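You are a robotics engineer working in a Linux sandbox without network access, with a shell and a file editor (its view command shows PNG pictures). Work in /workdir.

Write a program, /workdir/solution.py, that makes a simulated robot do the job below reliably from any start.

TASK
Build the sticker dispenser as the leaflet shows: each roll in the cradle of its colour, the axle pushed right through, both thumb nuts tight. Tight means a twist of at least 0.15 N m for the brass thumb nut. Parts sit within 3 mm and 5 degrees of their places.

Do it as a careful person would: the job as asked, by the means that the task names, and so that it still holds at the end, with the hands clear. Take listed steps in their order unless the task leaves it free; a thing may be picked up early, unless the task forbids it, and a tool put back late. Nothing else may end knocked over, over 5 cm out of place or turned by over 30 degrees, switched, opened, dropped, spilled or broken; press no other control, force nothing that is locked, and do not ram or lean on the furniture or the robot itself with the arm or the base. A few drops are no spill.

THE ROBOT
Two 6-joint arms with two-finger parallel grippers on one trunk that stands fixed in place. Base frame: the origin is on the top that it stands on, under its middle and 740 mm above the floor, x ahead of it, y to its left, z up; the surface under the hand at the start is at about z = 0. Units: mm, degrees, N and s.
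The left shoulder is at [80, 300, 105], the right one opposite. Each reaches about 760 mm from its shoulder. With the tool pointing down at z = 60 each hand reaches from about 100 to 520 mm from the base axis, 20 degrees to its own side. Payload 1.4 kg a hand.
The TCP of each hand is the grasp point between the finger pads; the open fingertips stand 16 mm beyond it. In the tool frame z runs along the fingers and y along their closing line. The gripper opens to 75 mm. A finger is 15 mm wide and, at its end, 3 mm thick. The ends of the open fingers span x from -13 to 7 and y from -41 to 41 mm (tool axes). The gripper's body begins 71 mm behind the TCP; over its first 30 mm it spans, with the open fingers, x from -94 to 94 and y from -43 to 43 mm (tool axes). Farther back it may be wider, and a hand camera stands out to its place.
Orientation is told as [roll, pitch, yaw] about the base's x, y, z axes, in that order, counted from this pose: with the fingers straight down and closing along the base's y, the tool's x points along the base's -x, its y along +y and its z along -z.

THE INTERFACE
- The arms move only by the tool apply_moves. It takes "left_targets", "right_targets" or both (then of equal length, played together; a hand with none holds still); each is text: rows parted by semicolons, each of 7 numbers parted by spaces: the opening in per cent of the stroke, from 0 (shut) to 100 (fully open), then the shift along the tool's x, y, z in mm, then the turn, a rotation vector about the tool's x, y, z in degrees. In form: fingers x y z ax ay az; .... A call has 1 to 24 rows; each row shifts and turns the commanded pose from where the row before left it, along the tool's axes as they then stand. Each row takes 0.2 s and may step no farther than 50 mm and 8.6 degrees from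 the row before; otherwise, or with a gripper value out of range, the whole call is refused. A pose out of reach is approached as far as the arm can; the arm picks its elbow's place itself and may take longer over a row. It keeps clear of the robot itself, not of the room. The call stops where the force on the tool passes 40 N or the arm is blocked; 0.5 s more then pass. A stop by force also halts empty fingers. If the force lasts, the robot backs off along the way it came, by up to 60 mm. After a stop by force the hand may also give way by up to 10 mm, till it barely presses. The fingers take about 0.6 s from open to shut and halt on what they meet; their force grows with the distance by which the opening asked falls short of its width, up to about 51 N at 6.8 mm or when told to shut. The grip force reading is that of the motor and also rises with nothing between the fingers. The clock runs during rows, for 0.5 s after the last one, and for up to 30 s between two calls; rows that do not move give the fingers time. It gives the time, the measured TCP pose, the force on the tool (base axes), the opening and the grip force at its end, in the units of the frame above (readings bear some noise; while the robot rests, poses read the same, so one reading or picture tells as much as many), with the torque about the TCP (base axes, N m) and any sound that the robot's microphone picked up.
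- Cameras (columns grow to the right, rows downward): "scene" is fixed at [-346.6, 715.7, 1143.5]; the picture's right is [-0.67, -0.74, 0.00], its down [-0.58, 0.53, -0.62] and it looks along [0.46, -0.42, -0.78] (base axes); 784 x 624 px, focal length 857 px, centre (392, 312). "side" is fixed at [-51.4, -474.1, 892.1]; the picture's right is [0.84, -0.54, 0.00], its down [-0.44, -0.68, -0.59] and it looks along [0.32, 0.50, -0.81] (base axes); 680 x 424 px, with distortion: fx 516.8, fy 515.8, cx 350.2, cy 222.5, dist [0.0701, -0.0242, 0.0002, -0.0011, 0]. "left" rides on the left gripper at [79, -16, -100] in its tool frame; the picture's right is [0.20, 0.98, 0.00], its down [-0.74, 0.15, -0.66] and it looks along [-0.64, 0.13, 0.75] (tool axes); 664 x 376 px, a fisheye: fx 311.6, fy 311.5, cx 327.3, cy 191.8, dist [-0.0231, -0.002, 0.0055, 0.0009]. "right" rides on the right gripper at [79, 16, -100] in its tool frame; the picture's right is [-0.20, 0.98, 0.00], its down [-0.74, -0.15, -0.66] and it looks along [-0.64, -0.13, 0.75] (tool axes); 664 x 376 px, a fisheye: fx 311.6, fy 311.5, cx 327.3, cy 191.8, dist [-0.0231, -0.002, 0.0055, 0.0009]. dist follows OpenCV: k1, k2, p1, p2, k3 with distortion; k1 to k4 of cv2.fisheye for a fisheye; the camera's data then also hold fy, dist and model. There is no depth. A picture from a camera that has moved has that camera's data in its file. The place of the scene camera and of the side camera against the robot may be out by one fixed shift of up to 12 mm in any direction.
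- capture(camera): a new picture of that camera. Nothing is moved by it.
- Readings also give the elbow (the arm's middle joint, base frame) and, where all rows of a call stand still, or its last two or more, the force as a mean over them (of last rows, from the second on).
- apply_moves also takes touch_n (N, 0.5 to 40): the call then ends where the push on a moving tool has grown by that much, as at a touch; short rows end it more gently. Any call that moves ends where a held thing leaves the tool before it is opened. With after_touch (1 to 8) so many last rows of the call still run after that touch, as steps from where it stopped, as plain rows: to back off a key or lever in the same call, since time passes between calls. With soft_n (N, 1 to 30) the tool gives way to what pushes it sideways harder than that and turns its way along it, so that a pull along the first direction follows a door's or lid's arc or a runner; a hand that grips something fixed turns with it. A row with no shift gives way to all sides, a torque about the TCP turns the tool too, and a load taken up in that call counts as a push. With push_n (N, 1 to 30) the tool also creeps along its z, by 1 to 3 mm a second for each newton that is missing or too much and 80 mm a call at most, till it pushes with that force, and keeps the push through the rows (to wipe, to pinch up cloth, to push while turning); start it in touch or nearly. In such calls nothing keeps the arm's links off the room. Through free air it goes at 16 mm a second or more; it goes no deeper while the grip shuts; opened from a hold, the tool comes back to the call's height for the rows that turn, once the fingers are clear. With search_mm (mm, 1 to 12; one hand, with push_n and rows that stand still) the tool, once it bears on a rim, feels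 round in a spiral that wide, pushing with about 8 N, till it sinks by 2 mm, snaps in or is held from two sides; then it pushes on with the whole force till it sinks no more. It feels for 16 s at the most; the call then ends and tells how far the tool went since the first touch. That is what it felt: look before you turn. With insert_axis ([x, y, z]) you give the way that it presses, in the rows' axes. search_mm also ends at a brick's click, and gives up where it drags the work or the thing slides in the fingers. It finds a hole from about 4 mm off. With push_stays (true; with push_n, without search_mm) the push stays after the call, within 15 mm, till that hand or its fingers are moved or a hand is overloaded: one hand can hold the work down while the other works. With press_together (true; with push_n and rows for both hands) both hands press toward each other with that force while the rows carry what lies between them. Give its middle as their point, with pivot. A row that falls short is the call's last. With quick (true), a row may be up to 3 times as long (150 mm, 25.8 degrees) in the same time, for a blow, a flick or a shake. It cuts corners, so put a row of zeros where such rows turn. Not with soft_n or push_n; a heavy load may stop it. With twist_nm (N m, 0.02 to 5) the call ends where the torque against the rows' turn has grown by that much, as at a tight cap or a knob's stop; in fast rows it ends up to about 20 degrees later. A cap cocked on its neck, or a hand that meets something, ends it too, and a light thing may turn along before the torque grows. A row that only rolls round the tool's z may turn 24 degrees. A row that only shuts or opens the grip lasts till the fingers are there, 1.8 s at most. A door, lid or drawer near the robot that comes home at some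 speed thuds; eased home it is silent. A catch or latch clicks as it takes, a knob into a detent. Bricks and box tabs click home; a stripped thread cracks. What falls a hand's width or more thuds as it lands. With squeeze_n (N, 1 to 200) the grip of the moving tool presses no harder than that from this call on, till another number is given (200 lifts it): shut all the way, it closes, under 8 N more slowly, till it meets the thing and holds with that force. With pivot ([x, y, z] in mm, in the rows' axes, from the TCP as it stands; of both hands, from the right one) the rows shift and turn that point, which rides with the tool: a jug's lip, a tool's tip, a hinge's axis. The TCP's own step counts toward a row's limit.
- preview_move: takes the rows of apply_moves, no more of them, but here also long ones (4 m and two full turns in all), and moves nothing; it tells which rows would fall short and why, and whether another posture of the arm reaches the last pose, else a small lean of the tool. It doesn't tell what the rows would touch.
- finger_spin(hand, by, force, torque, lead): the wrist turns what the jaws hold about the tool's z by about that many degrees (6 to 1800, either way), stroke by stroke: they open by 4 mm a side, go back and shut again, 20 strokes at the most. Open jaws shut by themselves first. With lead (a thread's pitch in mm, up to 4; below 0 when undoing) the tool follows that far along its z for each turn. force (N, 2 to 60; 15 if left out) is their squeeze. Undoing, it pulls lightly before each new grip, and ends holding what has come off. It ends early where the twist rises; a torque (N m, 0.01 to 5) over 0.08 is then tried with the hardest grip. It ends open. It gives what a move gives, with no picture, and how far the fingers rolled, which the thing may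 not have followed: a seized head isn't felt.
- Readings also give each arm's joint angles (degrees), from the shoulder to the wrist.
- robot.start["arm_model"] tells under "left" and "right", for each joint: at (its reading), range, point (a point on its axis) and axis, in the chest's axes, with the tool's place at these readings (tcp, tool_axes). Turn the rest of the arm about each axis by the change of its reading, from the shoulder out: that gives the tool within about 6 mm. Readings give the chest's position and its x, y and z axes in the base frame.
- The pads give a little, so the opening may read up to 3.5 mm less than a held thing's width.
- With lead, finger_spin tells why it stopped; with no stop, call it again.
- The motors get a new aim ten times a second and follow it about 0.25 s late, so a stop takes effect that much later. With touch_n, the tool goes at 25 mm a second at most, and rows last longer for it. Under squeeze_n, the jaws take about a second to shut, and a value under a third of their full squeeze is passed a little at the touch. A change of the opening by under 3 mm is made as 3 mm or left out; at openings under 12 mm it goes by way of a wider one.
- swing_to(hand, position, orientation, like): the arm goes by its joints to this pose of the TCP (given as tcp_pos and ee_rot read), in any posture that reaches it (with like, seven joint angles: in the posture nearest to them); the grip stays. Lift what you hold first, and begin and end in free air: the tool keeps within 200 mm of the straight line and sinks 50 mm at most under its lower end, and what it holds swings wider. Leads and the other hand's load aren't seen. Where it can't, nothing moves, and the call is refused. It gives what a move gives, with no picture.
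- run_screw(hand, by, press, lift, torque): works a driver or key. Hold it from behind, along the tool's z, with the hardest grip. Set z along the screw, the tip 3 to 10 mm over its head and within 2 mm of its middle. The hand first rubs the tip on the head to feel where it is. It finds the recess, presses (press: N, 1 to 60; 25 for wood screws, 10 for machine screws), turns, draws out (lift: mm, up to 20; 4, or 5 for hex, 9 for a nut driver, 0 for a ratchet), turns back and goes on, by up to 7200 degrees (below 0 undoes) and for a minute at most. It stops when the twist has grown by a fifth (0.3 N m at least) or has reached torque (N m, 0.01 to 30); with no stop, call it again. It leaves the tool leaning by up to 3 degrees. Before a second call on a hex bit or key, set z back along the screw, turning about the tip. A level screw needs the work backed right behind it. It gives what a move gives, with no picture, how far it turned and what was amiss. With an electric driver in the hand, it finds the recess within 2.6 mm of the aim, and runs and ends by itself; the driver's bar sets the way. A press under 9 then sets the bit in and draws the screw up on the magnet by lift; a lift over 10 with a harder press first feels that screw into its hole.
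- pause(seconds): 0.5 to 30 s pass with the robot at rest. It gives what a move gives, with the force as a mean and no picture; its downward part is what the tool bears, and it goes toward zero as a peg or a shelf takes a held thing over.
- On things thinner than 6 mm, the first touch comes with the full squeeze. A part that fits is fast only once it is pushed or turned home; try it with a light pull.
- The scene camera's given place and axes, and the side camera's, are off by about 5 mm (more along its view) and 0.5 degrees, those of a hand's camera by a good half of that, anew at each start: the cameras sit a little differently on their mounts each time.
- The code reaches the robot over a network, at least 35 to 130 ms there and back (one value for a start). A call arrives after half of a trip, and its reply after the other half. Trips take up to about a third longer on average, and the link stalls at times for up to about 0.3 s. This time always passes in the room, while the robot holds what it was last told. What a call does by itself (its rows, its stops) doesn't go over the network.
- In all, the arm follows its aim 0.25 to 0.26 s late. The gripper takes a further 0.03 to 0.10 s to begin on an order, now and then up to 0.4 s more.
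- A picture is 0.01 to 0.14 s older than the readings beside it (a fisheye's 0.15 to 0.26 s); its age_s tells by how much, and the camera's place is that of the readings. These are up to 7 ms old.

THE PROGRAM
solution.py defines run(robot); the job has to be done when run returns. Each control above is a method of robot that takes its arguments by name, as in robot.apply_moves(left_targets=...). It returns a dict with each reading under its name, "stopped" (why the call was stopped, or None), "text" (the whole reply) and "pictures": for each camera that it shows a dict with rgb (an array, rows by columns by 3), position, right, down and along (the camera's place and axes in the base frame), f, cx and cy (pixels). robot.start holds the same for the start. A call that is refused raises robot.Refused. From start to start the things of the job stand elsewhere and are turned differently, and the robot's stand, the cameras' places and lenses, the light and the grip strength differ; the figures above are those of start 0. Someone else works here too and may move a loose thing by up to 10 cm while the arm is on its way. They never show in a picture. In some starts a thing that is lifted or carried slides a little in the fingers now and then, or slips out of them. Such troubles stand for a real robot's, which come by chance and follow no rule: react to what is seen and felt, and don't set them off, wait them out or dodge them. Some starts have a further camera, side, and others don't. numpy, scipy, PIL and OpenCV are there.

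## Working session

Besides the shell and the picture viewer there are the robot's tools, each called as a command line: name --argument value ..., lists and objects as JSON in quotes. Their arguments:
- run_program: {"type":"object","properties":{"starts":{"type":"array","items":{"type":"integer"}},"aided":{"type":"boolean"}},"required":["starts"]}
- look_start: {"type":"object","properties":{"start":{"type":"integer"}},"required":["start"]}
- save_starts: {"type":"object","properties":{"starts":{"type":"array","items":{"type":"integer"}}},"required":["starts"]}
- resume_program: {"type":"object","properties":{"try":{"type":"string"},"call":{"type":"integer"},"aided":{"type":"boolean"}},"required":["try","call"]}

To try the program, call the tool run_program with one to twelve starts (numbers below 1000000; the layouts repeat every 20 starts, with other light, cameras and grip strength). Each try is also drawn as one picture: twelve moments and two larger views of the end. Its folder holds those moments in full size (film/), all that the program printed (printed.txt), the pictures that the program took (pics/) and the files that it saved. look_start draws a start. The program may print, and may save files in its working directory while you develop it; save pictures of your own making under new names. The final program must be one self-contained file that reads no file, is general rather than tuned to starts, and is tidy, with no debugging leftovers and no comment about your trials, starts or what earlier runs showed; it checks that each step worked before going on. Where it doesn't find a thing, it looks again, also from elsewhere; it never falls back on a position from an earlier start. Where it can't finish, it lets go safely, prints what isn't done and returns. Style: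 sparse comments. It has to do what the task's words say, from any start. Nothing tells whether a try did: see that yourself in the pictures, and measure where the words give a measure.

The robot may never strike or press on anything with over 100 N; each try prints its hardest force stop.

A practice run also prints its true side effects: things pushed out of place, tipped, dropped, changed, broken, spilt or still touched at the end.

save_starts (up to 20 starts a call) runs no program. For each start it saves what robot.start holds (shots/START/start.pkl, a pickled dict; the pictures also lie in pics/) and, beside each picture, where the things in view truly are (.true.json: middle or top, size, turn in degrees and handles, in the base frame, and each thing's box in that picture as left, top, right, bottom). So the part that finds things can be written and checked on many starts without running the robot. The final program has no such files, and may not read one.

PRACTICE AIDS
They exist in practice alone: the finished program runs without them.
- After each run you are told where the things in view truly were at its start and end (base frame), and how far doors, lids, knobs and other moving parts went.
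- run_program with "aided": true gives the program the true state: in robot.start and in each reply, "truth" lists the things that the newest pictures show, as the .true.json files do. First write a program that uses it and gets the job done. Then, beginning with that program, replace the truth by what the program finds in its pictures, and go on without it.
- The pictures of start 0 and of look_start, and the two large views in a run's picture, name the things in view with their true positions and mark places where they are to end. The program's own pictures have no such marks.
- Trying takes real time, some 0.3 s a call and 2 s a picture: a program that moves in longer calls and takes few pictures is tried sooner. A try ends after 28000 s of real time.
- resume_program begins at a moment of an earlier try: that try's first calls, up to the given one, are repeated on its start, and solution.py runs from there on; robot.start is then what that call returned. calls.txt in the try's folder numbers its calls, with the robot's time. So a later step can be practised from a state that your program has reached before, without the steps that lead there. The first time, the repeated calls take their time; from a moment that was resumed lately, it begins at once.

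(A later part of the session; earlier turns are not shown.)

View /workdir/v/m.png

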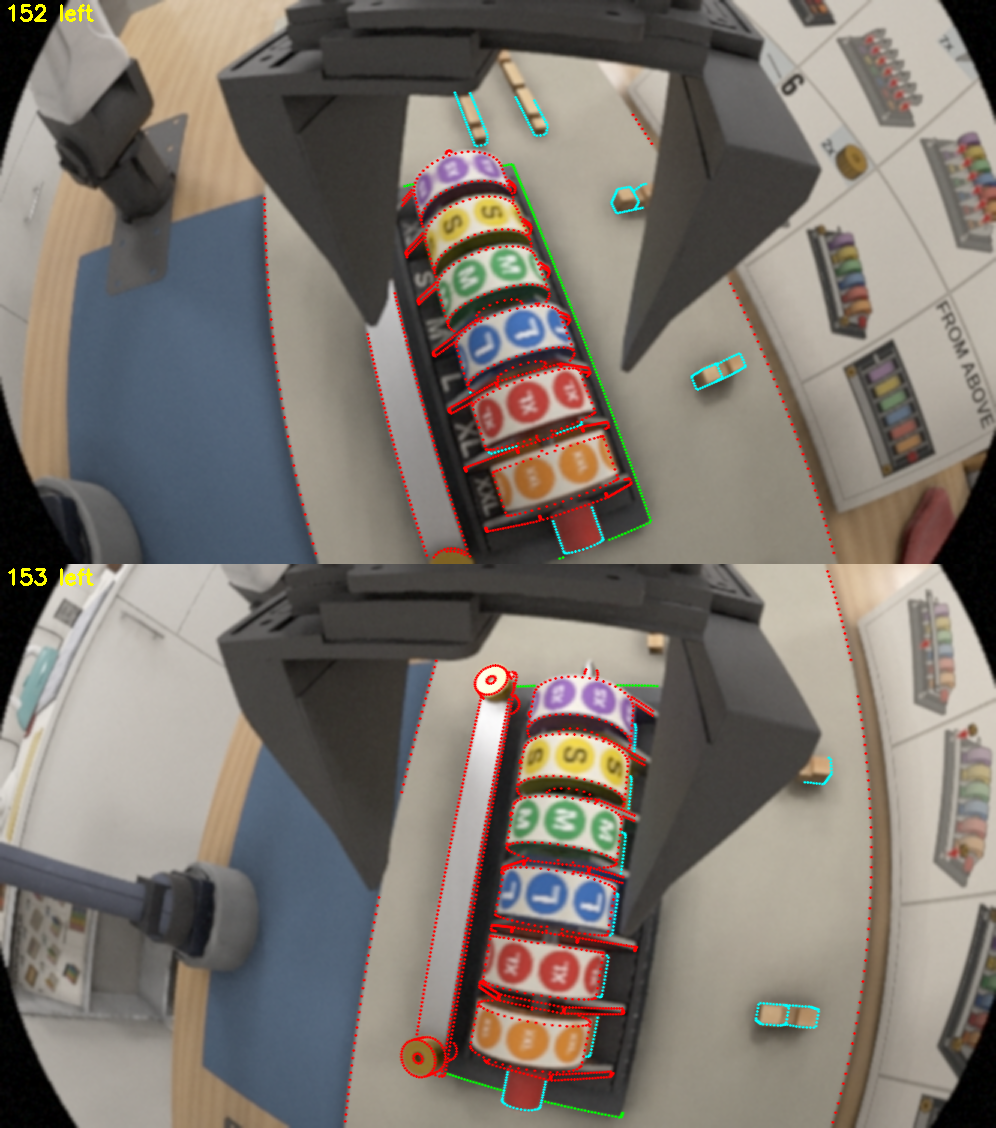

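```bash
cd /workdir && awk '/PLAN axle/{f=1} f' runs/019_start48/printed.txt | grep -v "shake" | cut -c1-150 | head -64
```

```text
PLAN axle left cost 1.8 final w 19.6 z [ 0.   -0.17 -0.98] [ 0.49 -0.17 -0.85] 0.5s
  [456] travel left [-33.  43.  56.  73.  -5. -58.] err [-1.5 -0.1  2.4 -0.  -0.1 -0.1]
[456] pic 76 left kit 0.92/351 [-0.95 -0.55 -0.18  0.13  0.01 -0.14] 
  refit axle ok 0.88 n100 [130.2  -0.5  27.4] off 133.9 mm 0.8 deg
    line err [-0.6  1.9  1.2 -0.3  0.1  0.2] F [-5.0, 2.5, 0.4]
    line err [-0.1  1.1 -0.4  0.1  0.2  0.2] F [1.1, 0.3, 1.5]
    opening 0 -> 19.0 54.0
    line err [ 0.3  0.3 -1.2 -0.   0.1 -0. ] F [-5.5, 4.1, -3.2]
  [469] travel left [-71.  53.  43.  60.  27. -27.] err [-2.5 -0.8 -0.5 -0.4  0.5  0.3]
[469] pic 77 left kit 0.98/212 [-2.4  -0.76  0.3  -0.   -0.08 -0.25] 
  held axle 0.77/75 v1 sure at [  -7.7 -231.9   18.4    0.9    0.     0.7] hold [110.5  -0.1 -21.9] chg [-1.7 -5.2  1.5]
    REPLY None ['right hand out of reach, approached as far as the arm can: row 19 (row 19: the arm would meet the other arm; short by 7.0 mm and 2.0 
  [482] travel right [-20. -20.  95.  80.   0.   0.] err [-1.8  1.2 -0.2  0.  -0.  -0.1]
  watch False
[482] pic 78 left kit 0.95/231 [ 0.58  0.12  0.09 -0.04 -0.1   0.05] 
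  held axle 0.76/75 v1 sure at [  -7.8 -231.8   18.9    1.2    0.     1.1] hold [110.4  -0.4 -22.7] chg [-0.1 -0.8  0.4]
    line err [-1.6  0.6 -4.5  0.1  0.7  0.1] F [3.7, -14.2, 0.2]
    line err [-1.5  0.4 -4.1  0.1  0.6  0.1] F [-0.3, -0.5, -2.6]
[494] pic 79 left kit 0.92/223 [-0.01  0.49 -0.57  0.1  -0.05  0.01] 
  held axle 0.75/73 v1 sure at [  -1.6 -228.8   -2.3    0.2    0.     0.2] hold [110.4  -0.6 -23. ] chg [-0.  -0.3  0.1]
[497] pic 80 left kit 0.98/216 [-1.19 -0.91  0.26 -0.1  -0.05 -0.16] 
  held axle 0.75/73 v1 sure at [  -0.4 -231.6    0.4   -0.3   -0.    -0.1] hold [110.4  -0.7 -23.3] chg [-0.  -0.2  0.1]
    line err [-0.  -6.8  2.8 -1.5 -0.7 -0.2] F [1.2, -8.9, 0.5]
[500] pic 81 left kit 0.98/206 [-1.38 -0.85 -0.51  0.02 -0.04 -0.2 ] 
    line err [ 0.5 -0.1 -0.1 -0.4  0.2  0.1] F [-2.3, 9.2, -2.5]
    line err [-1.6 -7.5  0.5 -1.3  0.1 -0.1] F [0.4, -9.8, 0.4]
[503] pic 82 left kit 0.98/202 [-1.33 -0.7  -0.38  0.01 -0.01 -0.19] 
    line err [-0.3 -0.5 -1.7 -0.2  0.6 -0.2] F [-4.3, 16.3, -4.5]
    line err [-0.5 -7.3  0.6 -1.8  0.1 -0.1] F [-0.7, -3.0, -1.5]
[507] pic 83 left kit 0.96/199 [-1.27 -0.78 -0.06 -0.03 -0.06 -0.17] 
    line err [ 0.1  0.9 -2.3 -0.1  0.5  0. ] F [-1.7, 9.2, -2.5]
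    line err [-0.8 -7.3  1.6 -1.6 -0.1 -0.2] F [2.4, -9.8, 1.0]
[511] pic 84 left kit 0.97/203 [-1.28 -0.79 -0.39 -0.02  0.01 -0.18] 
    line err [ 0.4  0.8 -0.4 -0.3  0.5 -0.1] F [-3.3, 12.1, -4.5]
    line err [ 0.  -7.2  1.5 -1.5 -0.2 -0.1] F [1.6, -9.7, 0.2]
[514] pic 85 left kit 0.99/204 [-1.12 -0.55 -0.04 -0.02 -0.03 -0.13] 
    line err [ 0.3  0.7 -1.4 -0.3  0.4  0.4] F [-2.6, 9.0, -2.6]
    line err [ 0.   1.2 -3.   0.1  0.3  0.4] F [-2.2, 9.0, -3.0]
[519] pic 86 left kit 1.00/198 [ 1.33  1.01  0.33 -0.   -0.02  0.18] 
  held axle 0.82/79 v1 sure at [  -1.2 -228.2   28.9    0.7    0.     1.6] hold [109.8  -1.1 -24.6] chg [-0.6 -1.3  1.1]
  watch False
[520] pic 87 left kit 0.99/272 [-0.05  0.07  0.14 -0.02 -0.01 -0.02] 
  held axle 0.84/82 v1 sure at [  -2.1 -228.3   30.     1.2    0.     2.1] hold [109.4  -1.4 -25.9] chg [-0.4 -1.3  0.7]
    line err [-0.9  0.7 -3.1  0.2  0.6  0.2] F [2.4, -6.4, 0.4]
    line err [-1.5  1.1 -3.8  0.2  0.5  0.1] F [1.2, -1.6, -1.4]
[534] pic 88 left kit 0.97/244 [-0.42 -0.13 -0.11  0.01 -0.   -0.05] 
  held axle 0.72/71 v1 sure at [  -0.8 -229.5   -2.9   -0.2    0.    -0.2] hold [109.4  -1.4 -25.3] chg [ 0.   0.6 -0.2]
    line err [-0.6  0.8  0.4  0.  -0.   0. ] F [-2.6, 11.0, -2.4]
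[535] pic 89 left kit 0.93/232 [ 0.2   0.37  0.15  0.02 -0.02  0.01] 
  held axle 0.74/72 v1 sure at [  -0.4 -228.7    0.5    0.1   -0.     0.1] hold [109.3  -1.4 -25.1] chg [-0.1  0.1  0.1]
    line err [-1.  -7.1  4.2 -1.5 -0.6 -0.2] F [2.8, -15.6, 1.9]
[537] pic 90 left kit 0.98/206 [-1.52 -0.95 -0.49 -0.02  0.02 -0.17] 
    line err [-0.8  1.1 -0.1 -0.   0.1 -0.2] F [-4.1, 15.0, -3.2]
    line err [-2.4 -7.7  1.7 -1.2 -0.  -0.6] F [1.3, -9.9, 0.4]
[541] pic 91 left kit 0.98/205 [-1.12 -0.7  -0.13 -0.03 -0.   -0.13] 
    line err [-0.5  0.7 -1.3 -0.2  0.6 -0. ] F [-3.7, 6.9, -1.9]
    line err [-1.4 -7.9  1.5 -1.9  0.1 -0.2] F [2.0, -9.7, -0.7]
[545] pic 92 left kit 0.95/229 [-0.62 -0.62  0.01 -0.03 -0.07 -0.12] 
    line err [-0.6  1.1 -1.8  0.   0.6 -0.1] F [-1.6, 7.8, -2.6]
    line err [-0.7 -7.9  0.9 -1.6 -0.2 -0.2] F [2.1, -9.2, 1.4]
[548] pic 93 left kit 0.98/207 [-1.12 -0.9  -0.09 -0.05 -0.02 -0.17] 
    line err [-0.4  1.2 -1.8 -0.   0.6 -0.2] F [-1.8, 8.5, -2.7]
    line err [-1.6 -7.5  1.8 -2.  -0.  -0.2] F [0.9, -6.0, -0.5]
[552] pic 94 left kit 0.97/222 [-0.76 -0.8   0.02 -0.05 -0.04 -0.13] 
```

```bash
cd /workdir && ls && wc -l src/*.py && cat src/l_job.py
```

```text
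dev
mk.sh
pics
runs
shots
solution.py
src
start0
v
    89 src/a_geom.py
   300 src/b_vision.py
    68 src/c_kin.py
   117 src/d_models.py
    88 src/e_belief.py
   175 src/f_arm.py
    99 src/g_parts.py
    77 src/h_find.py
   333 src/i_scene.py
    91 src/j_plan.py
   196 src/k_hands.py
   330 src/l_job.py
   108 src/z_dev.py
  2071 total


# ---------------------------------------------------------------- the job

AXLE_TIP, NUT_START, NUT_OPENING = np.array([0, 123.0, 0]), 5.3, 37
TIGHT, FIRM = 0.17, 0.26  # N m beyond the wrist's own friction


class Job(Workshop):
    def __init__(self, robot):
        super().__init__(robot)
        self.plates = [Plate(f'plate {k + 1}', RACK[k], pose((0, y, SLOT_FLOOR + 24))) for k, y in enumerate(SLOTS)]
        self.rolls = [Roll(f'{colour} roll', (40, -300, 40), pose((0, y, AXLE_LEVEL)), colour) for colour, y in reversed(CRADLES.items())]
        self.axle = Axle('axle', AXLE_REST, pose((0, 0.7, AXLE_LEVEL - 0.5)))
        self.bar = Bar('peel bar', BAR_REST, pose((STUDS[0, 0], 0, SHOULDER_TOP + 2.8)))
        self.nuts = [Nut(f'thumb nut {k + 1}', (-110, -300, 18), pose((*stud, SHOULDER_TOP + 11.6))) for k, stud in enumerate(STUDS[::-1])]
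        self.parts = [*self.plates, *self.rolls, self.axle, self.bar, *self.nuts]

    def survey(self):
        left, right = self.arms
        stored = [*self.plates, self.axle, self.bar]
        for part in stored:
            self.record(part, pose(part.near))
        self.park(right)
        self.orient(left, True)
        self.inspect(left, box((-80, 100), (176, 410), [62]), 260)
        self.park(left)
        views = [self.orient(right, False)]
        for x, y in ((70, -220), (70, -370), (-90, -300)):
            view = self.glance(box((x - 80, x, x + 80), (y - 80, y, y + 80), [40]), 260)
            views += [view] if view else []
        for part in self.rolls + self.nuts:
            merit, T = detect(part, views, self.obstacles(), part.near)
            if merit > 1.15 * SURE:
                self.record(part, T, views)
        for part in self.rolls + self.nuts:
            if part.T is None and self.find(part, views):
                self.record(part, part.T, views)

    def stations(self, part):
        """Free places where the part can be set down to be gripped anew."""
        if isinstance(part, Plate):
            places = [plate.goal for plate in self.plates] + [self.board @ pose(place) for place in RACK]
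        elif isinstance(part, Roll):
            places = [roll.goal for roll in self.rolls] + [self.board @ pose((x, y, BOARD_TOP + 27.5)) for x, y in CHOCKS]
        elif isinstance(part, Nut):
            places = [pose((x, y, BOARD_TOP + 6)) for x, ys in ((-112, (-160, -80, 0, 80)), (40, (-180, -340)), (-55, (-255, -345))) for y in ys]
            tipped = [pose((0, 0, z), turn(Z * yaw) @ turn(X * tilt)) for tilt, z in ((35, 5.2), (48, 6.2)) for yaw in range(0, 360, 90)]
            places += [T @ tip for T in places[4:] for tip in tipped] if part.T is not None and abs(part.T[2, 2]) < 0.8 else []
        elif part is self.axle:
            places = [self.board @ pose(AXLE_REST + y * Y) for y in (0, -30, 30)]
        else:
            places = [self.board @ pose(BAR_REST)]
        others = [other for other in self.parts if other is not part and other.T is not None]
        taken = Obstacles([(other.shape, other.T) for other in others])
        return [T for T in places if taken.clearance(act(T, part.skin)) > 2.5]

    def set_down(self, arm, goal):
        part = arm.part
        if isinstance(part, Plate):
            self.seat(arm, goal, (15, 15), (1.6, 0.8, 2.5), (0, 0, -24), along=Y)
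        elif isinstance(part, Roll):
            self.seat(arm, goal, (46, 8), (2.0, 1.3, 3.0), along=X, seated=(3, 1.7, 5))
        else:
            self.seat(arm, goal, (12, 8), (2.0, 2.0, 3.0), along=X)
        self.release(arm)
        if isinstance(part, Nut) and abs(goal[2, 2]) < 0.95:
            part.T = None

    # ------------------------------------------------------------ the axle

    @staticmethod
    def threaded(T):
        tip = act(T, AXLE_TIP)
        return SLOTS[0] - 3 < tip[1] < SLOTS[-1] + 40 and norm(tip[[0, 2]] - (0, AXLE_LEVEL)) < 16 and T[1, 1] > 0.98

    @staticmethod
    def drawn_back(home, y):
        """The axle on its line with its tip at y."""
        return shifted(home, Y * (y - act(home, AXLE_TIP)[1]))

    def thread_axle(self, arm, home):
        entry = self.drawn_back(home, SLOTS[0] - 7)
        self.travel(arm, arm.aim(up(entry, 15) @ inv(arm.hold)))
        for _ in range(3):
            shaft = act(self.see_held(arm), np.outer(range(-100, 121, 20), Y))
            watching = self.watch(arm, shaft * (1, 1, 0) + (AXLE_LEVEL + 3) * Z, X, [entry])
            self.see_held(arm, watching)
            self.bring(arm, entry, (1.0, 2.5, 1.0), [AXLE_TIP, self.axle.mark], watching)
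            self.park(self.other(arm))
            if self.push_axle(arm, home):
                return self.release(arm)
            self.withdraw(arm)
        raise Trouble('the axle does not go through the plates')

    def push_axle(self, arm, home):
        """Pushes the axle through plate after plate; where its tip stubs, it tries again a little to each side."""
        for y in SLOTS[SLOTS > act(arm.T @ arm.hold, AXLE_TIP)[1] - 5]:
            for lean in ((0, 0, 0), (-0.5, 0, 0), (0.5, 0, 0), (0, 0, 0.5), (0, 0, -0.5)):
                there = self.drawn_back(home, y + 11) @ pose(self.axle.mark, turn(lean)) @ pose(-self.axle.mark) @ inv(arm.hold)
                arm.line(there, 4, rest=1)
                self.look(arm)
                if there[1, 3] - arm.T[1, 3] < 4.5:
                    break
                arm.line(self.drawn_back(home, y - 8) @ inv(arm.hold), 4)
            else:
                return False
        self.see_held(arm)
        arm.line(shifted(home, 3 * Y) @ inv(arm.hold), 3, rest=1)
        self.see_held(arm)
        arm.line(home @ inv(arm.hold), 2, rest=1)
        return True

    def push_home(self, arm, home):
        if not self.push_axle(arm, home):
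            raise Trouble('the axle does not go through the plates')
        self.release(arm)

    # ------------------------------------------------------------ the bar and the nuts

    def lay_bar(self, arm, goal):
        self.seat(arm, goal, (18, 18), (0.7, 0.7, 2.5), [(0, -114, 0), (0, 114, 0)], True, X)
        self.release(arm)

    def start_nut(self, arm, goal):
        self.seat(arm, up(goal, NUT_START), (7, 7), (0.6, 0.6, 2), (0, 0, -6), along=X)
        self.release(arm)

    def stroke(self, nut):
        """The arm and the tool poses for the longest clockwise turn of the nut, with the nut at the origin."""
        tools = poses_of((0, 0, 14), [attitude(0, 0, -yaw) for yaw in np.arange(0, 550, 7.5)]) @ pose(1.5 * X)
        obstacles, ways = self.obstacles(without=nut), []
        for arm in self.arms:
            qs, spares = self.belief.readings(arm.side, pose(nut.goal[:3, 3]) @ tools)
            free = np.array([s > 4 and self.clearance(arm, q, obstacles, NUT_OPENING) > 2.5 for q, s in zip(qs, spares)])
            for first, count in itertools.product(range(48), (7, 13, 19, 25)):
                span = slice(first, first + count)
                if free[span].all():
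                    ways.append((25 / count + stretch(qs[span]).mean() + facing(tools[first], nut.goal) / 4, arm, tools[span]))
        if not ways:
            raise Trouble(f'no hand can turn the {nut.name}')
        return min(ways, key=lambda way: way[0])[1:]

    def see_nut(self, arm, nut):
        """Measures how high the nut stands on its stud."""
        view = self.look(arm)
        T = up(nut.goal, nut.T[2, 3] - nut.goal[2, 3])
        fit = align([view], nut.shape, T, (0.4, 0.4, 2, 0.2, 0.2, 0.2), None, (4, 3, 2, 2))
        if rating(nut, [view], fit) > LIKELY:
            self.record(nut, fit.T)
        elif not self.refit(nut, [view]) or not nut.started():
            nut.T = None
            raise Trouble(f'the {nut.name} is not on its stud')

    @staticmethod
    def strain(arm, poses, idle):
        """Turns the gripped nut step by step until it resists firmly or the pads slip; gives the highest twist."""
        most = 0
        for before, T in zip(poses, poses[1:]):
            for share in (0.5, 1) if most > 0.1 else (1,):
                arm.follow([arm.aim(moved(before, share * gap(before, T)))], rest=1)
                twist = arm.reply[arm.side + '_wrist_torque'][2] - idle
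                most = max(most, twist)
                if most > FIRM or most > TIGHT and twist < most - 0.1 or arm.miss(T, (4, 4, 6), (0, 0, 0)) > 12:
                    return most
        return most

    def tighten(self, nut):
        """Runs the nut down stroke by stroke, then strains it until two grips in a row have found it tight."""
        arm, tools = self.stroke(nut)
        self.park(self.other(arm))
        arm.opening, idle, twists, resists = NUT_OPENING, [0.14], [0, 0, 0], False
        self.travel(arm, arm.aim(up(pose(nut.T[:3, 3]) @ tools[0], 35)))
        for _ in range(10 + 400 // len(tools)):
            self.see_nut(arm, nut)
            poses = pose((*nut.goal[:2, 3], nut.T[2, 3])) @ tools
            arm.sync()
            arm.settle(poses[0], (1.3, 1.3, 1.2), tries=1)
            arm.set_opening(0, squeeze_n=200)
            if not 17 < arm.width < 24:
                raise Trouble(f'the fingers did not close on the {nut.name}')
            if resists:
                twists.append(self.strain(arm, poses, np.median(idle)))
                resists = twists[-1] > 0.12
            else:
                resists = arm.drive([arm.aim(T) for T in poses[1:]], twist_nm=0.15)
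                twist = arm.reply[arm.side + '_wrist_torque'][2]
                resists, idle = resists or twist > 0.33, idle + [twist] * int(not resists)
            arm.set_opening(NUT_OPENING)
            nut.tight = min(twists[-2:]) > FIRM or min(twists[-3:]) > TIGHT
            if nut.tight:
                break
            reached = np.argmin([norm(gap(T, arm.T)[3:]) for T in poses])
            arm.sync()
            arm.follow([arm.aim(T) for T in poses[reached::-1]], rest=1)
        arm.line(up(arm.T, 40))
        self.see_nut(arm, nut)
        if not nut.home():
            nut.tight = False
            raise Trouble(f'the {nut.name} is not tight on the bar')

    # ------------------------------------------------------------ the order of things

    def advance(self, part):
        """Takes the part one move nearer to its place."""
        put, ending, lift = self.set_down, {}, 25
        if isinstance(part, Roll):
            ending = {'passing': lambda tools: [up(tools, 30), up(tools, 58)]}
        elif isinstance(part, Nut) and part.started():
            return self.tighten(part)
        elif isinstance(part, Nut):
            put, ending = self.start_nut, {'extra': lambda tools: facing(tools, part.goal) + 30 * (1 + tools[..., 2, 2])}
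        elif part is self.bar:
            put = self.lay_bar
        elif part is self.axle and self.threaded(part.T):
            put, lift, ending = self.push_home, 0, {'passing': lambda tools: []}
        elif part is self.axle:
            put, ending = self.thread_axle, {'passing': lambda tools: [shifted(tools, (0, y, z)) for y, z in ((-80, 0), (-160, 0), (-230, 0), (-230, 20))]}
        move = plan(self, part, part.goal, self.stations(part) if lift else [], **ending)
        try:
            self.pick(part, move, lift)
            (put if move.final else self.set_down)(move.arm, move.end if lift else part.nearest_twin(move.end, move.start))
        except Trouble:
            move.arm.shunned += [move.arm.aim(T @ move.grip.T) for T in (move.start, move.end)]
            raise

    def withdraw(self, arm):
        """Takes the held part straight out of whatever it is in."""
        arm.sync()
        now = arm.T @ arm.hold
        if arm.part is self.axle and self.threaded(now):
            arm.line(self.drawn_back(self.axle.nearest_twin(self.axle.goal, now), SLOTS[0] - 9) @ inv(arm.hold), 5, rest=1)
        elif act(now, arm.part.skin)[:, 2].min() < CRUISE:
            arm.line(up(arm.T, CRUISE - act(now, arm.part.skin)[:, 2].min()))

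    def put_aside(self, arm):
        self.withdraw(arm)
        self.see_held(arm)
        options = [self.leaving(arm, T) for T in self.stations(arm.part)]
        options = [(cost + norm(gap(T, arm.T)[:3]) / 300 + 3 * (arm.part.off(T, arm.part.goal)[0] < 1), T) for cost, T in options if T is not None]
        if not options:
            raise Trouble(f'there is no place to put the {arm.part.name} aside')
        self.set_down(arm, min(options, key=lambda option: option[0])[1])

    def recover(self):
        """Frees both hands, an empty one first."""
        for arm in sorted(self.arms, key=lambda arm: bool(arm.part and arm.holding())):
            if arm.part and arm.holding():
                with contextlib.suppress(Trouble):
                    self.park(self.other(arm))
                self.put_aside(arm)
            if arm.part:
                arm.part.near, arm.part = (arm.T @ arm.hold)[:3, 3], None
            if arm.T[2, 3] < 110:
                arm.sync()
                arm.set_opening(arm.width + 14 if arm.opening == 0 else arm.opening)
                arm.line(back(arm.T, 45))

    def install(self, part):
        failures, failed = 0, False
        for arm in self.arms:
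            arm.shunned = []
        for _ in range(14):
            try:
                if failed:
                    self.recover()
                failed = False
                if part.T is None and not self.find(part):
                    break
                if part.home():
                    return
                self.advance(part)
            except Trouble as trouble:
                print(f'Trying again: {trouble}.')
                failures, failed = failures + 1, True
            if failures > 6:
                break
        raise Trouble(f'the {part.name} could not be put in its place')

    def review(self, parts):
        """Looks the placed parts over from two sides; True if all of them are still in their places."""
        seen, points = [], np.vstack([act(part.T, part.skin[::9]) for part in parts])
        views = [view for view in (self.glance(points[points[:, 2] > AXLE_LEVEL], 230, seen) for _ in range(2)) if view]
        for part in parts:
            if views and not self.refit(part, views):
                part.T = None
        return all(part.home() for part in parts)

    def work(self):
        self.survey()
        for stage, checked in ((self.plates, self.plates), (self.rolls, self.rolls), ([self.axle, self.bar, *self.nuts], [self.axle])):
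            for reviewed in range(3):
                for part in stage:
                    self.install(part)
                if reviewed == 2 or self.review(checked):
                    break

    def let_go(self, arm):
        """Lowers a part that cannot be put aside until it nearly touches something, and opens the hand."""
        obstacles, drop = self.obstacles(arm), 0
        while drop < 300 and self.clearance(arm, arm.aim(up(arm.T, -drop - 2)), obstacles, arm.grip.loose, True) > 1:
            drop += 2
        arm.line(up(arm.T, -drop), rest=1)
        self.release(arm)

    def leave(self):
        """Ends with both hands empty and clear of the work."""
        with contextlib.suppress(Trouble):
            self.recover()
        for arm in self.arms:
            with contextlib.suppress(Trouble):
                if arm.part:
                    self.let_go(arm)
                self.park(arm)


def facing(tools, goal):
    """The cost of a hand camera that looks away from the middle of the base."""
    return 1 - tools[..., :2, 0] @ unit(goal[:2, 3])


def run(robot):
    job = Job(robot)
    try:
        job.work()
    except Trouble as trouble:
        print(f'Stopped: {trouble}. Not done: ' + ', '.join(part.name for part in job.parts if not part.home()) + '.')
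    else:
        print('The dispenser is built.')
    job.leave()
```

```bash
cd /workdir && cat src/k_hands.py src/g_parts.py
```

```text
# ---------------------------------------------------------------- finding, taking and setting down

class Workshop(Scene):
    def nearer(self, place):
        """The arms, the one whose foot is nearer to the place first."""
        return sorted(self.arms, key=lambda arm: norm(act(self.belief.base(), FOOT[arm.side]) - place))

    def glance(self, points, distance, seen=None, **wishes):
        """A view of the points by whichever arm can give one, or None."""
        for arm in self.nearer(np.mean(points, axis=0)):
            try:
                self.park(self.other(arm))
                return self.inspect(arm, points, distance, seen, **wishes)
            except Trouble:
                continue
        return None

    def record(self, part, T, views=()):
        part.T, part.last, part.near = T, T, T[:3, 3]
        for view in views:
            view.blockers = [b for b in view.blockers if b[0] is not part.shape] + [(part.shape, T, 0.7)]
            view.open = {}

    def refit(self, part, views, T=None):
        """Corrects the pose of a resting part; False if the views do not show it there."""
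        T = part.T if T is None else T
        frame = pose(T[:3, 3])
        sigma = (3, 3, 1, 1.5, 1.5, 4) if len(views) == 1 else (3, 3, 3, 4, 4, 4)
        poses = around(T, frame, (6, 6, 0, 0, 0, 9), (1.5, 1.5, 1, 1, 1, 3))
        merit = search(views, part.shape, poses, 1.2, 100) - 0.004 * norm(poses[:, :3, 3] - T[:3, 3])
        fits = [align(views, part.shape, T, sigma, frame, (4, 3, 2, 2), start) for start in (T, poses[merit.argmax()])]
        merit, fit = max(((rating(part, views, fit, True), fit) for fit in fits), key=lambda found: found[0])
        if merit > LIKELY:
            self.record(part, part.nearest_twin(fit.T, T), views)
        return merit > LIKELY

    def study(self, part, T, expected=False):
        """Looks closely from two sides at what seems to be the part."""
        seen = []
        views = [view for view in (self.glance(act(T, part.skin[::5]), 200, seen) for _ in range(2)) if view]
        mark = act(T, part.mark)
        as_it_was = [(T[:3, :3], T[2, 3] - floors(mark, 0.01)[0])]
        found = [match(part, views, mark, 9, as_it_was, (-6, 0, 6), expected), match(part, views, mark, 12, part.rests)]
        if max(merit for merit, _ in found) < 1.3 * SURE:
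            found.append(match(part, views, mark, 12, part.askew, (0, 6, 12, 20)))
        merit, T = max(found, key=lambda f: f[0])
        if merit > SURE:
            self.record(part, T)
        return merit > SURE

    def find(self, part, views=()):
        """Searches ever farther from where the part was last known."""
        part.T, views, refuted = None, list(views), []
        if part.last is not None and self.study(part, part.last, True):
            return True
        spots = sorted(box(np.linspace(-230, 190, 4), np.linspace(-400, 440, 6), [20]), key=lambda spot: norm(spot - part.near))
        near = part.near * (1, 1, 0) + 20 * Z
        for wanted, spot in [(1, near), (2, near)] + [(n, spot) for n in (1, 2) for spot in spots]:
            patch = spot + box((-75, 0, 75), (-75, 0, 75), [0])
            close = [view for view in views if norm(view.T[:3, 3] - spot) < 430]
            if sum(view.shows(patch).mean() > 0.75 for view in close) < wanted:
                view = self.glance(patch, 260, [unit(spot - view.T[:3, 3]) for view in close])
                if view is None:
                    continue
                views.append(view)
                close.append(view)
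            elif part.colour:
                continue
            merit, T = detect(part, close[-3:], self.obstacles(), spot)
            if merit > LIKELY and all(norm(T[:3, 3] - place) > 10 for place in refuted):
                if self.study(part, T):
                    return True
                refuted.append(T[:3, 3])
        return False

    def fit_held(self, arm, views):
        """Finds how the part sits in the fingers, where it may have slid and tipped, and gives its pose."""
        part, tool = arm.part, views[0].tool
        T, frame, sigma = tool @ arm.hold, tool @ pose((0, 0, 5)), (1, 0.4, 1.5, 0.5, 2, 0.5)

        def slid(starts, spans):
            guesses = []
            for start in starts:
                poses = around(start, frame, spans, (1, 1, 1, 1, 3, 1))
                slides, tilts = poses[:, :3, 3] - T[:3, 3], norm(turn_of(poses[:, :3, :3] @ T[:3, :3].T))
                odds = norm(slides * (0.004, 0.004, 0.002)) + 0.008 * np.maximum(slides[:, 2], 0) + 0.002 * tilts
                merits = search(views, part.shape, poses, 1.0, 120) - odds / len(starts) ** 0.5
                guesses.append((merits.max(), poses[merits.argmax()]))
            found = [align(views, part.shape, guess, sigma, frame, (3, 2, 2)) for _, guess in sorted(guesses, key=lambda g: -g[0])[:3]]
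            return [fit for fit in found if arm.pinches(inv(tool) @ fit.T)]

        def worth(fit):
            change = norm(gap(T, fit.T) * (1, 1, 1, 0.3, 0.3, 0.3))
            return fit.lead - min(7, 2.5 * change) - 0.15 * change

        fits = [align(views, part.shape, T, sigma, frame, (3, 2, 2)), *slid([T], (5, 0, 12, 0, 12, 0))]
        if max(fit.share for fit in fits) < 0.55:
            fits += slid(around(up(T, -12), frame, (0, 0, 9, 0, 36, 0), (1, 1, 9, 1, 9, 1))[1:], (12, 0, 4, 0, 3, 0))
        fit = max(fits, key=worth)
        arm.sure = worth(fit) > 2
        if arm.sure:
            arm.hold = inv(tool) @ part.nearest_twin(fit.T, T)
        return tool @ arm.hold

    def see_held(self, arm, watched=False):
        return self.fit_held(arm, [self.look(hand) for hand in ([arm, self.other(arm)] if watched else [arm])])

    def watch(self, arm, points, along, poses):
        """Brings the other hand's camera to see points of the held part, clear of the poses that this will pass."""
        reserved = [arm.aim(T @ inv(arm.hold)) for T in poses]
        try:
            self.inspect(self.other(arm), points, 210, skip=arm.part.shape, along=along, reserved=reserved)
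            return True
        except Trouble:
            self.park(self.other(arm))
            return False

    def pick(self, part, move, lift=25):
        arm, grip = move.arm, move.grip
        self.park(self.other(arm))
        part.T, arm.opening = move.start, grip.wide
        self.travel(arm, arm.aim(back(part.T @ grip.T, 42)))
        if not self.refit(part, [self.look(arm)]):
            part.T = None
            raise Trouble(f'the {part.name} is not where it was')
        if not np.less(part.off(part.T, move.start), (4, 6)).all():
            raise Trouble(f'the {part.name} has moved')
        tool = part.T @ grip.T
        if arm.miss(back(tool, 42), 2, (0, 0, 0)) > 1:
            arm.line(back(tool, 30))
            arm.settle(back(tool, 30), (2, 2, 4), tries=1)
        arm.line(tool, rest=1)
        arm.line(tool) if arm.miss(tool, 2.5, (0, 0, 0)) > 1 else None
        slip = gap(np.eye(4), inv(arm.T) @ tool) * (1, 0, 1, 0, 1, 0)
        arm.set_opening(0, squeeze_n=part.squeeze)
        if not grip.width - min(4.5, grip.width / 2) < arm.width < grip.width + 2.5:
            part.T = None
            raise Trouble(f'the fingers did not close on the {part.name}')
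        part.grip_width = arm.width
        arm.part, arm.grip, arm.hold = part, grip, nudge(slip) @ inv(grip.T)
        part.T = part.last = None
        if lift:
            arm.line(up(arm.T, lift))

    def release(self, arm):
        part, arm.part = arm.part, None
        self.record(part, arm.T @ arm.hold)
        arm.set_opening(arm.grip.loose)
        arm.line(back(arm.T, 40), 8, rest=1)
        if not self.refit(part, [self.look(arm)]):
            part.T = None

    def bring(self, arm, T, within, points, watched=False):
        """Moves the held part in free air until the pictures show its points where they are at T."""
        arm.line(T @ inv(arm.hold))
        for _ in range(4):
            arm.settle(T @ inv(arm.hold), np.multiply(within, 0.85), act(arm.hold, points))
            if (abs(act(self.see_held(arm, watched), points) - act(T, points)) < within).all():
                return

    def leaving(self, arm, T):
        """The cost and the pose for leaving the part at T, as it now sits in the fingers."""
        grip = copy.copy(arm.grip)
        grip.T = inv(arm.hold)
        return Reach(self, arm, arm.part, T, False, self.obstacles(), grips=[grip]).best(0)

    def seat(self, arm, goal, heights, within, points=(0, 0, 0), watched=False, along=None, seated=(1.6, 1.6, 2.5)):
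        """Lowers the held part into its seat from the first height, and from the second if it got below that."""
        self.travel(arm, arm.aim(up(goal, heights[0] + 12) @ inv(arm.hold)))
        now, watching, height = self.see_held(arm), False, heights[0]
        for attempt in range(5):
            if norm(turn_of((arm.hold @ arm.grip.T)[:3, :3])) > 8:
                goal = self.leaving(arm, goal)[1]
                if goal is None:
                    raise Trouble(f'the {arm.part.name} has tipped in the fingers')
                self.travel(arm, arm.aim(up(goal, heights[0] + 12) @ inv(arm.hold)))
                arm.grip = copy.copy(arm.grip)
                arm.grip.T, height = inv(arm.hold), heights[0]
            if not watching and (watched or attempt == 2 or not arm.sure):
                watching = self.watch(arm, act(now, arm.part.skin[::4]), along, [goal, up(goal, 70)])
                self.see_held(arm, watching)
            self.bring(arm, up(goal, height), within, points, watching)
            for wiggle in (False, True):
                pressed = up(goal, -3.5) @ inv(arm.hold)
                arm.shake(pressed, 1.3) if wiggle else arm.line(pressed, 4, rest=1)
                now = self.see_held(arm, watching)
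                off = act(now, points) - act(goal, points)
                if (abs(off[..., :2]) < seated[:2]).all() and (off[..., 2] < seated[2]).all():
                    return
                if off[..., 2].max() > 14:
                    break
            height = heights[int(off[..., 2].max() < heights[1] - 3)]
            arm.line(up(arm.T, max(3, height - off[..., 2].min())), 4)
        raise Trouble(f'the {arm.part.name} does not sit down')


# ---------------------------------------------------------------- the parts and the ways to hold them

class Grip:
    """A tool pose in a part's frame, with the point `at` between the pads, `depth` short of the fingertips."""

    def __init__(self, R, at, depth, width, wide, loose, cost=0.0):
        self.T = pose(np.asarray(at) - R @ (0, 0, 15.3 - depth), R)
        self.depth, self.width, self.wide, self.loose, self.cost = depth, width, wide, loose, cost


def spins(axis, step, flip=None):
    turns = turn(np.outer(np.arange(0, 360, step), axis))
    return poses_of((0, 0, 0), turns if flip is None else np.vstack([turns, turns @ turn(180 * flip)]))


def across(lean, yaw=90):
    """Fingers closing along x, leaning along y."""
    return turn(X * lean) @ attitude(0, 0, yaw)


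def lying(tilt, height, step, last=180):
    """Ways to rest on a level top: tilted about x, turned about the vertical, the middle so high above it."""
    return [(turn(Z * yaw) @ turn(X * tilt), height) for yaw in range(0, last, step)]


class Part:
    """T is the pose where the part rests, or None while it is unknown or in a hand; last is where it was last known to rest."""
    axis, colour, squeeze, askew, mark, tolerance, play = None, None, 200, (), np.zeros(3), (2.4, 4.5), np.ones(3)

    def __init__(self, name, near, goal, colour=None):
        self.name, self.near, self.goal, self.colour = name, np.asarray(near, float), goal, colour or self.colour
        self.shape = copy.copy(self.shape)
        self.T = self.last = self.grip_width = None

    def nearest_twin(self, T, like):
        """Of the poses that look the same as T, the one that is turned most like another."""
        twins = T @ self.twins
        T = twins[np.einsum('kij,ij->k', twins[:, :3, :3], like[:3, :3]).argmax()]
        if self.axis is not None:
            T = T @ pose(R=turn(self.axis * (turn_of(T[:3, :3].T @ like[:3, :3]) @ self.axis)))
        return T

    def off(self, T, goal):
        T = self.nearest_twin(T, goal)
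        return norm((act(T, self.mark) - act(goal, self.mark)) * self.play), norm(gap(goal, T)[3:])

    def home(self):
        return self.T is not None and all(np.less(self.off(self.T, self.goal), self.tolerance))


class Plate(Part):
    shape, skin, twins, size = PLATE, PLATE.skin(6), spins(Z, 180), 3
    rests = lying(90, 1.5, 10, 360) + lying(0, 24, 10)
    grips = [Grip(attitude(0, lean, 0), (0, 0, 13), depth, 3, 22, 16, (11 - depth) / 3)
             for lean in range(-50, 51, 10) for depth in (11, 5)]


class Roll(Part):
    shape, skin, twins, size, axis, squeeze = ROLL, ROLL.skin(7), spins(Y, 15, Z), 22, Y, 25
    rests, tolerance, play = lying(0, 27.5, 15) + lying(90, 11, 180), (2.4, 4.2), np.array([0.7, 1, 0.7])
    askew = lying(20, 29, 20, 360) + lying(45, 27, 30, 360) + lying(70, 20, 60, 360)
    grips = [Grip(across(lean), across(lean) @ (0.5 + depth / 4, 0, 0), depth, 55, 73, 64, (17 - depth) / 5)
             for lean in range(-60, 61, 10) for depth in (17, 14, 11, 7)]
    grips += [Grip(DOWN, (0, 0, 20), 12, 22, 38, 29, 4.0)]


class Axle(Part):
    shape, skin, twins, size, axis, colour = AXLE, AXLE.skin(7), spins(Y, 10), 8, Y, 'red'
    rests, mark = lying(-1.5, 7, 4, 360), -112 * Y
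    grips = [Grip(across(lean, yaw), (0, y, 0), depth, 19.6, 36, 32, abs(y + 112) / 6 + (12 - depth) / 4)
             for lean in range(-50, 51, 10) for yaw in (90, -90) for y in (-112, -115) for depth in (12, 8)]
    grips += [Grip(across(lean, yaw), (0, -15, 0), depth, 7.7, 26, 22, (13 - depth) / 5)
              for lean in range(-40, 41, 20) for yaw in (90, -90) for depth in (13, 6)]


class Bar(Part):
    shape, skin, twins, size = BAR, BAR.skin(7), spins(Z, 180, Y), 5
    rests = lying(0, 2.3, 4)
    grips = [Grip(across(lean), (0, y, 0), depth, 20, 38, 28, abs(y) / 40 + (12 - depth) / 5)
             for lean in range(-40, 41, 10) for y in (0, -30, 30) for depth in (12, 2)]


class Nut(Part):
    shape, skin, twins, size, axis, colour, squeeze = NUT, NUT.skin(4), spins(Z, 15, X), 12, Z, 'brass', 25
    rests, tight, tolerance = lying(0, 6, 180) + lying(90, 11, 20), False, (2.8, 8.0)
    askew = lying(20, 9, 45, 360) + lying(45, 12, 30, 360) + lying(70, 12, 30, 360)
    grips = [Grip(attitude(0, lean, 0), (0, 0, 0), 4.5 - abs(lean) / 15, 22, 40, 34) for lean in range(-50, 51, 10)]
    grips += [Grip(attitude(0, lean, 0), (0, 0, 0), 5, 22, 38, 32, 2.0) for lean in (-90, -80, -65, 65, 80)]
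    grips += [Grip(attitude(0, lean, 0), attitude(0, lean, 0) @ (4, 0, 0), 0.5, 22, 38, 32, 2.0) for lean in (-55, -45)]
    grips += [Grip(attitude(0, lean, 0), (0, 0, 0), -abs(lean) / 30, 22, 32, 30, 2.5) for lean in range(-45, 46, 15)]
    grips += [Grip(attitude(0, lean, 0), (0, 0, 0), 2.5, 22, 30, 29, 3.5) for lean in (-90, -80, -65, 65, 80)]

    def started(self):
        return self.T is not None and norm((self.T - self.goal)[:2, 3]) < 7 and -4 < (self.T - self.goal)[2, 3] < 12

    def home(self):
        return self.tight and super().home()
```

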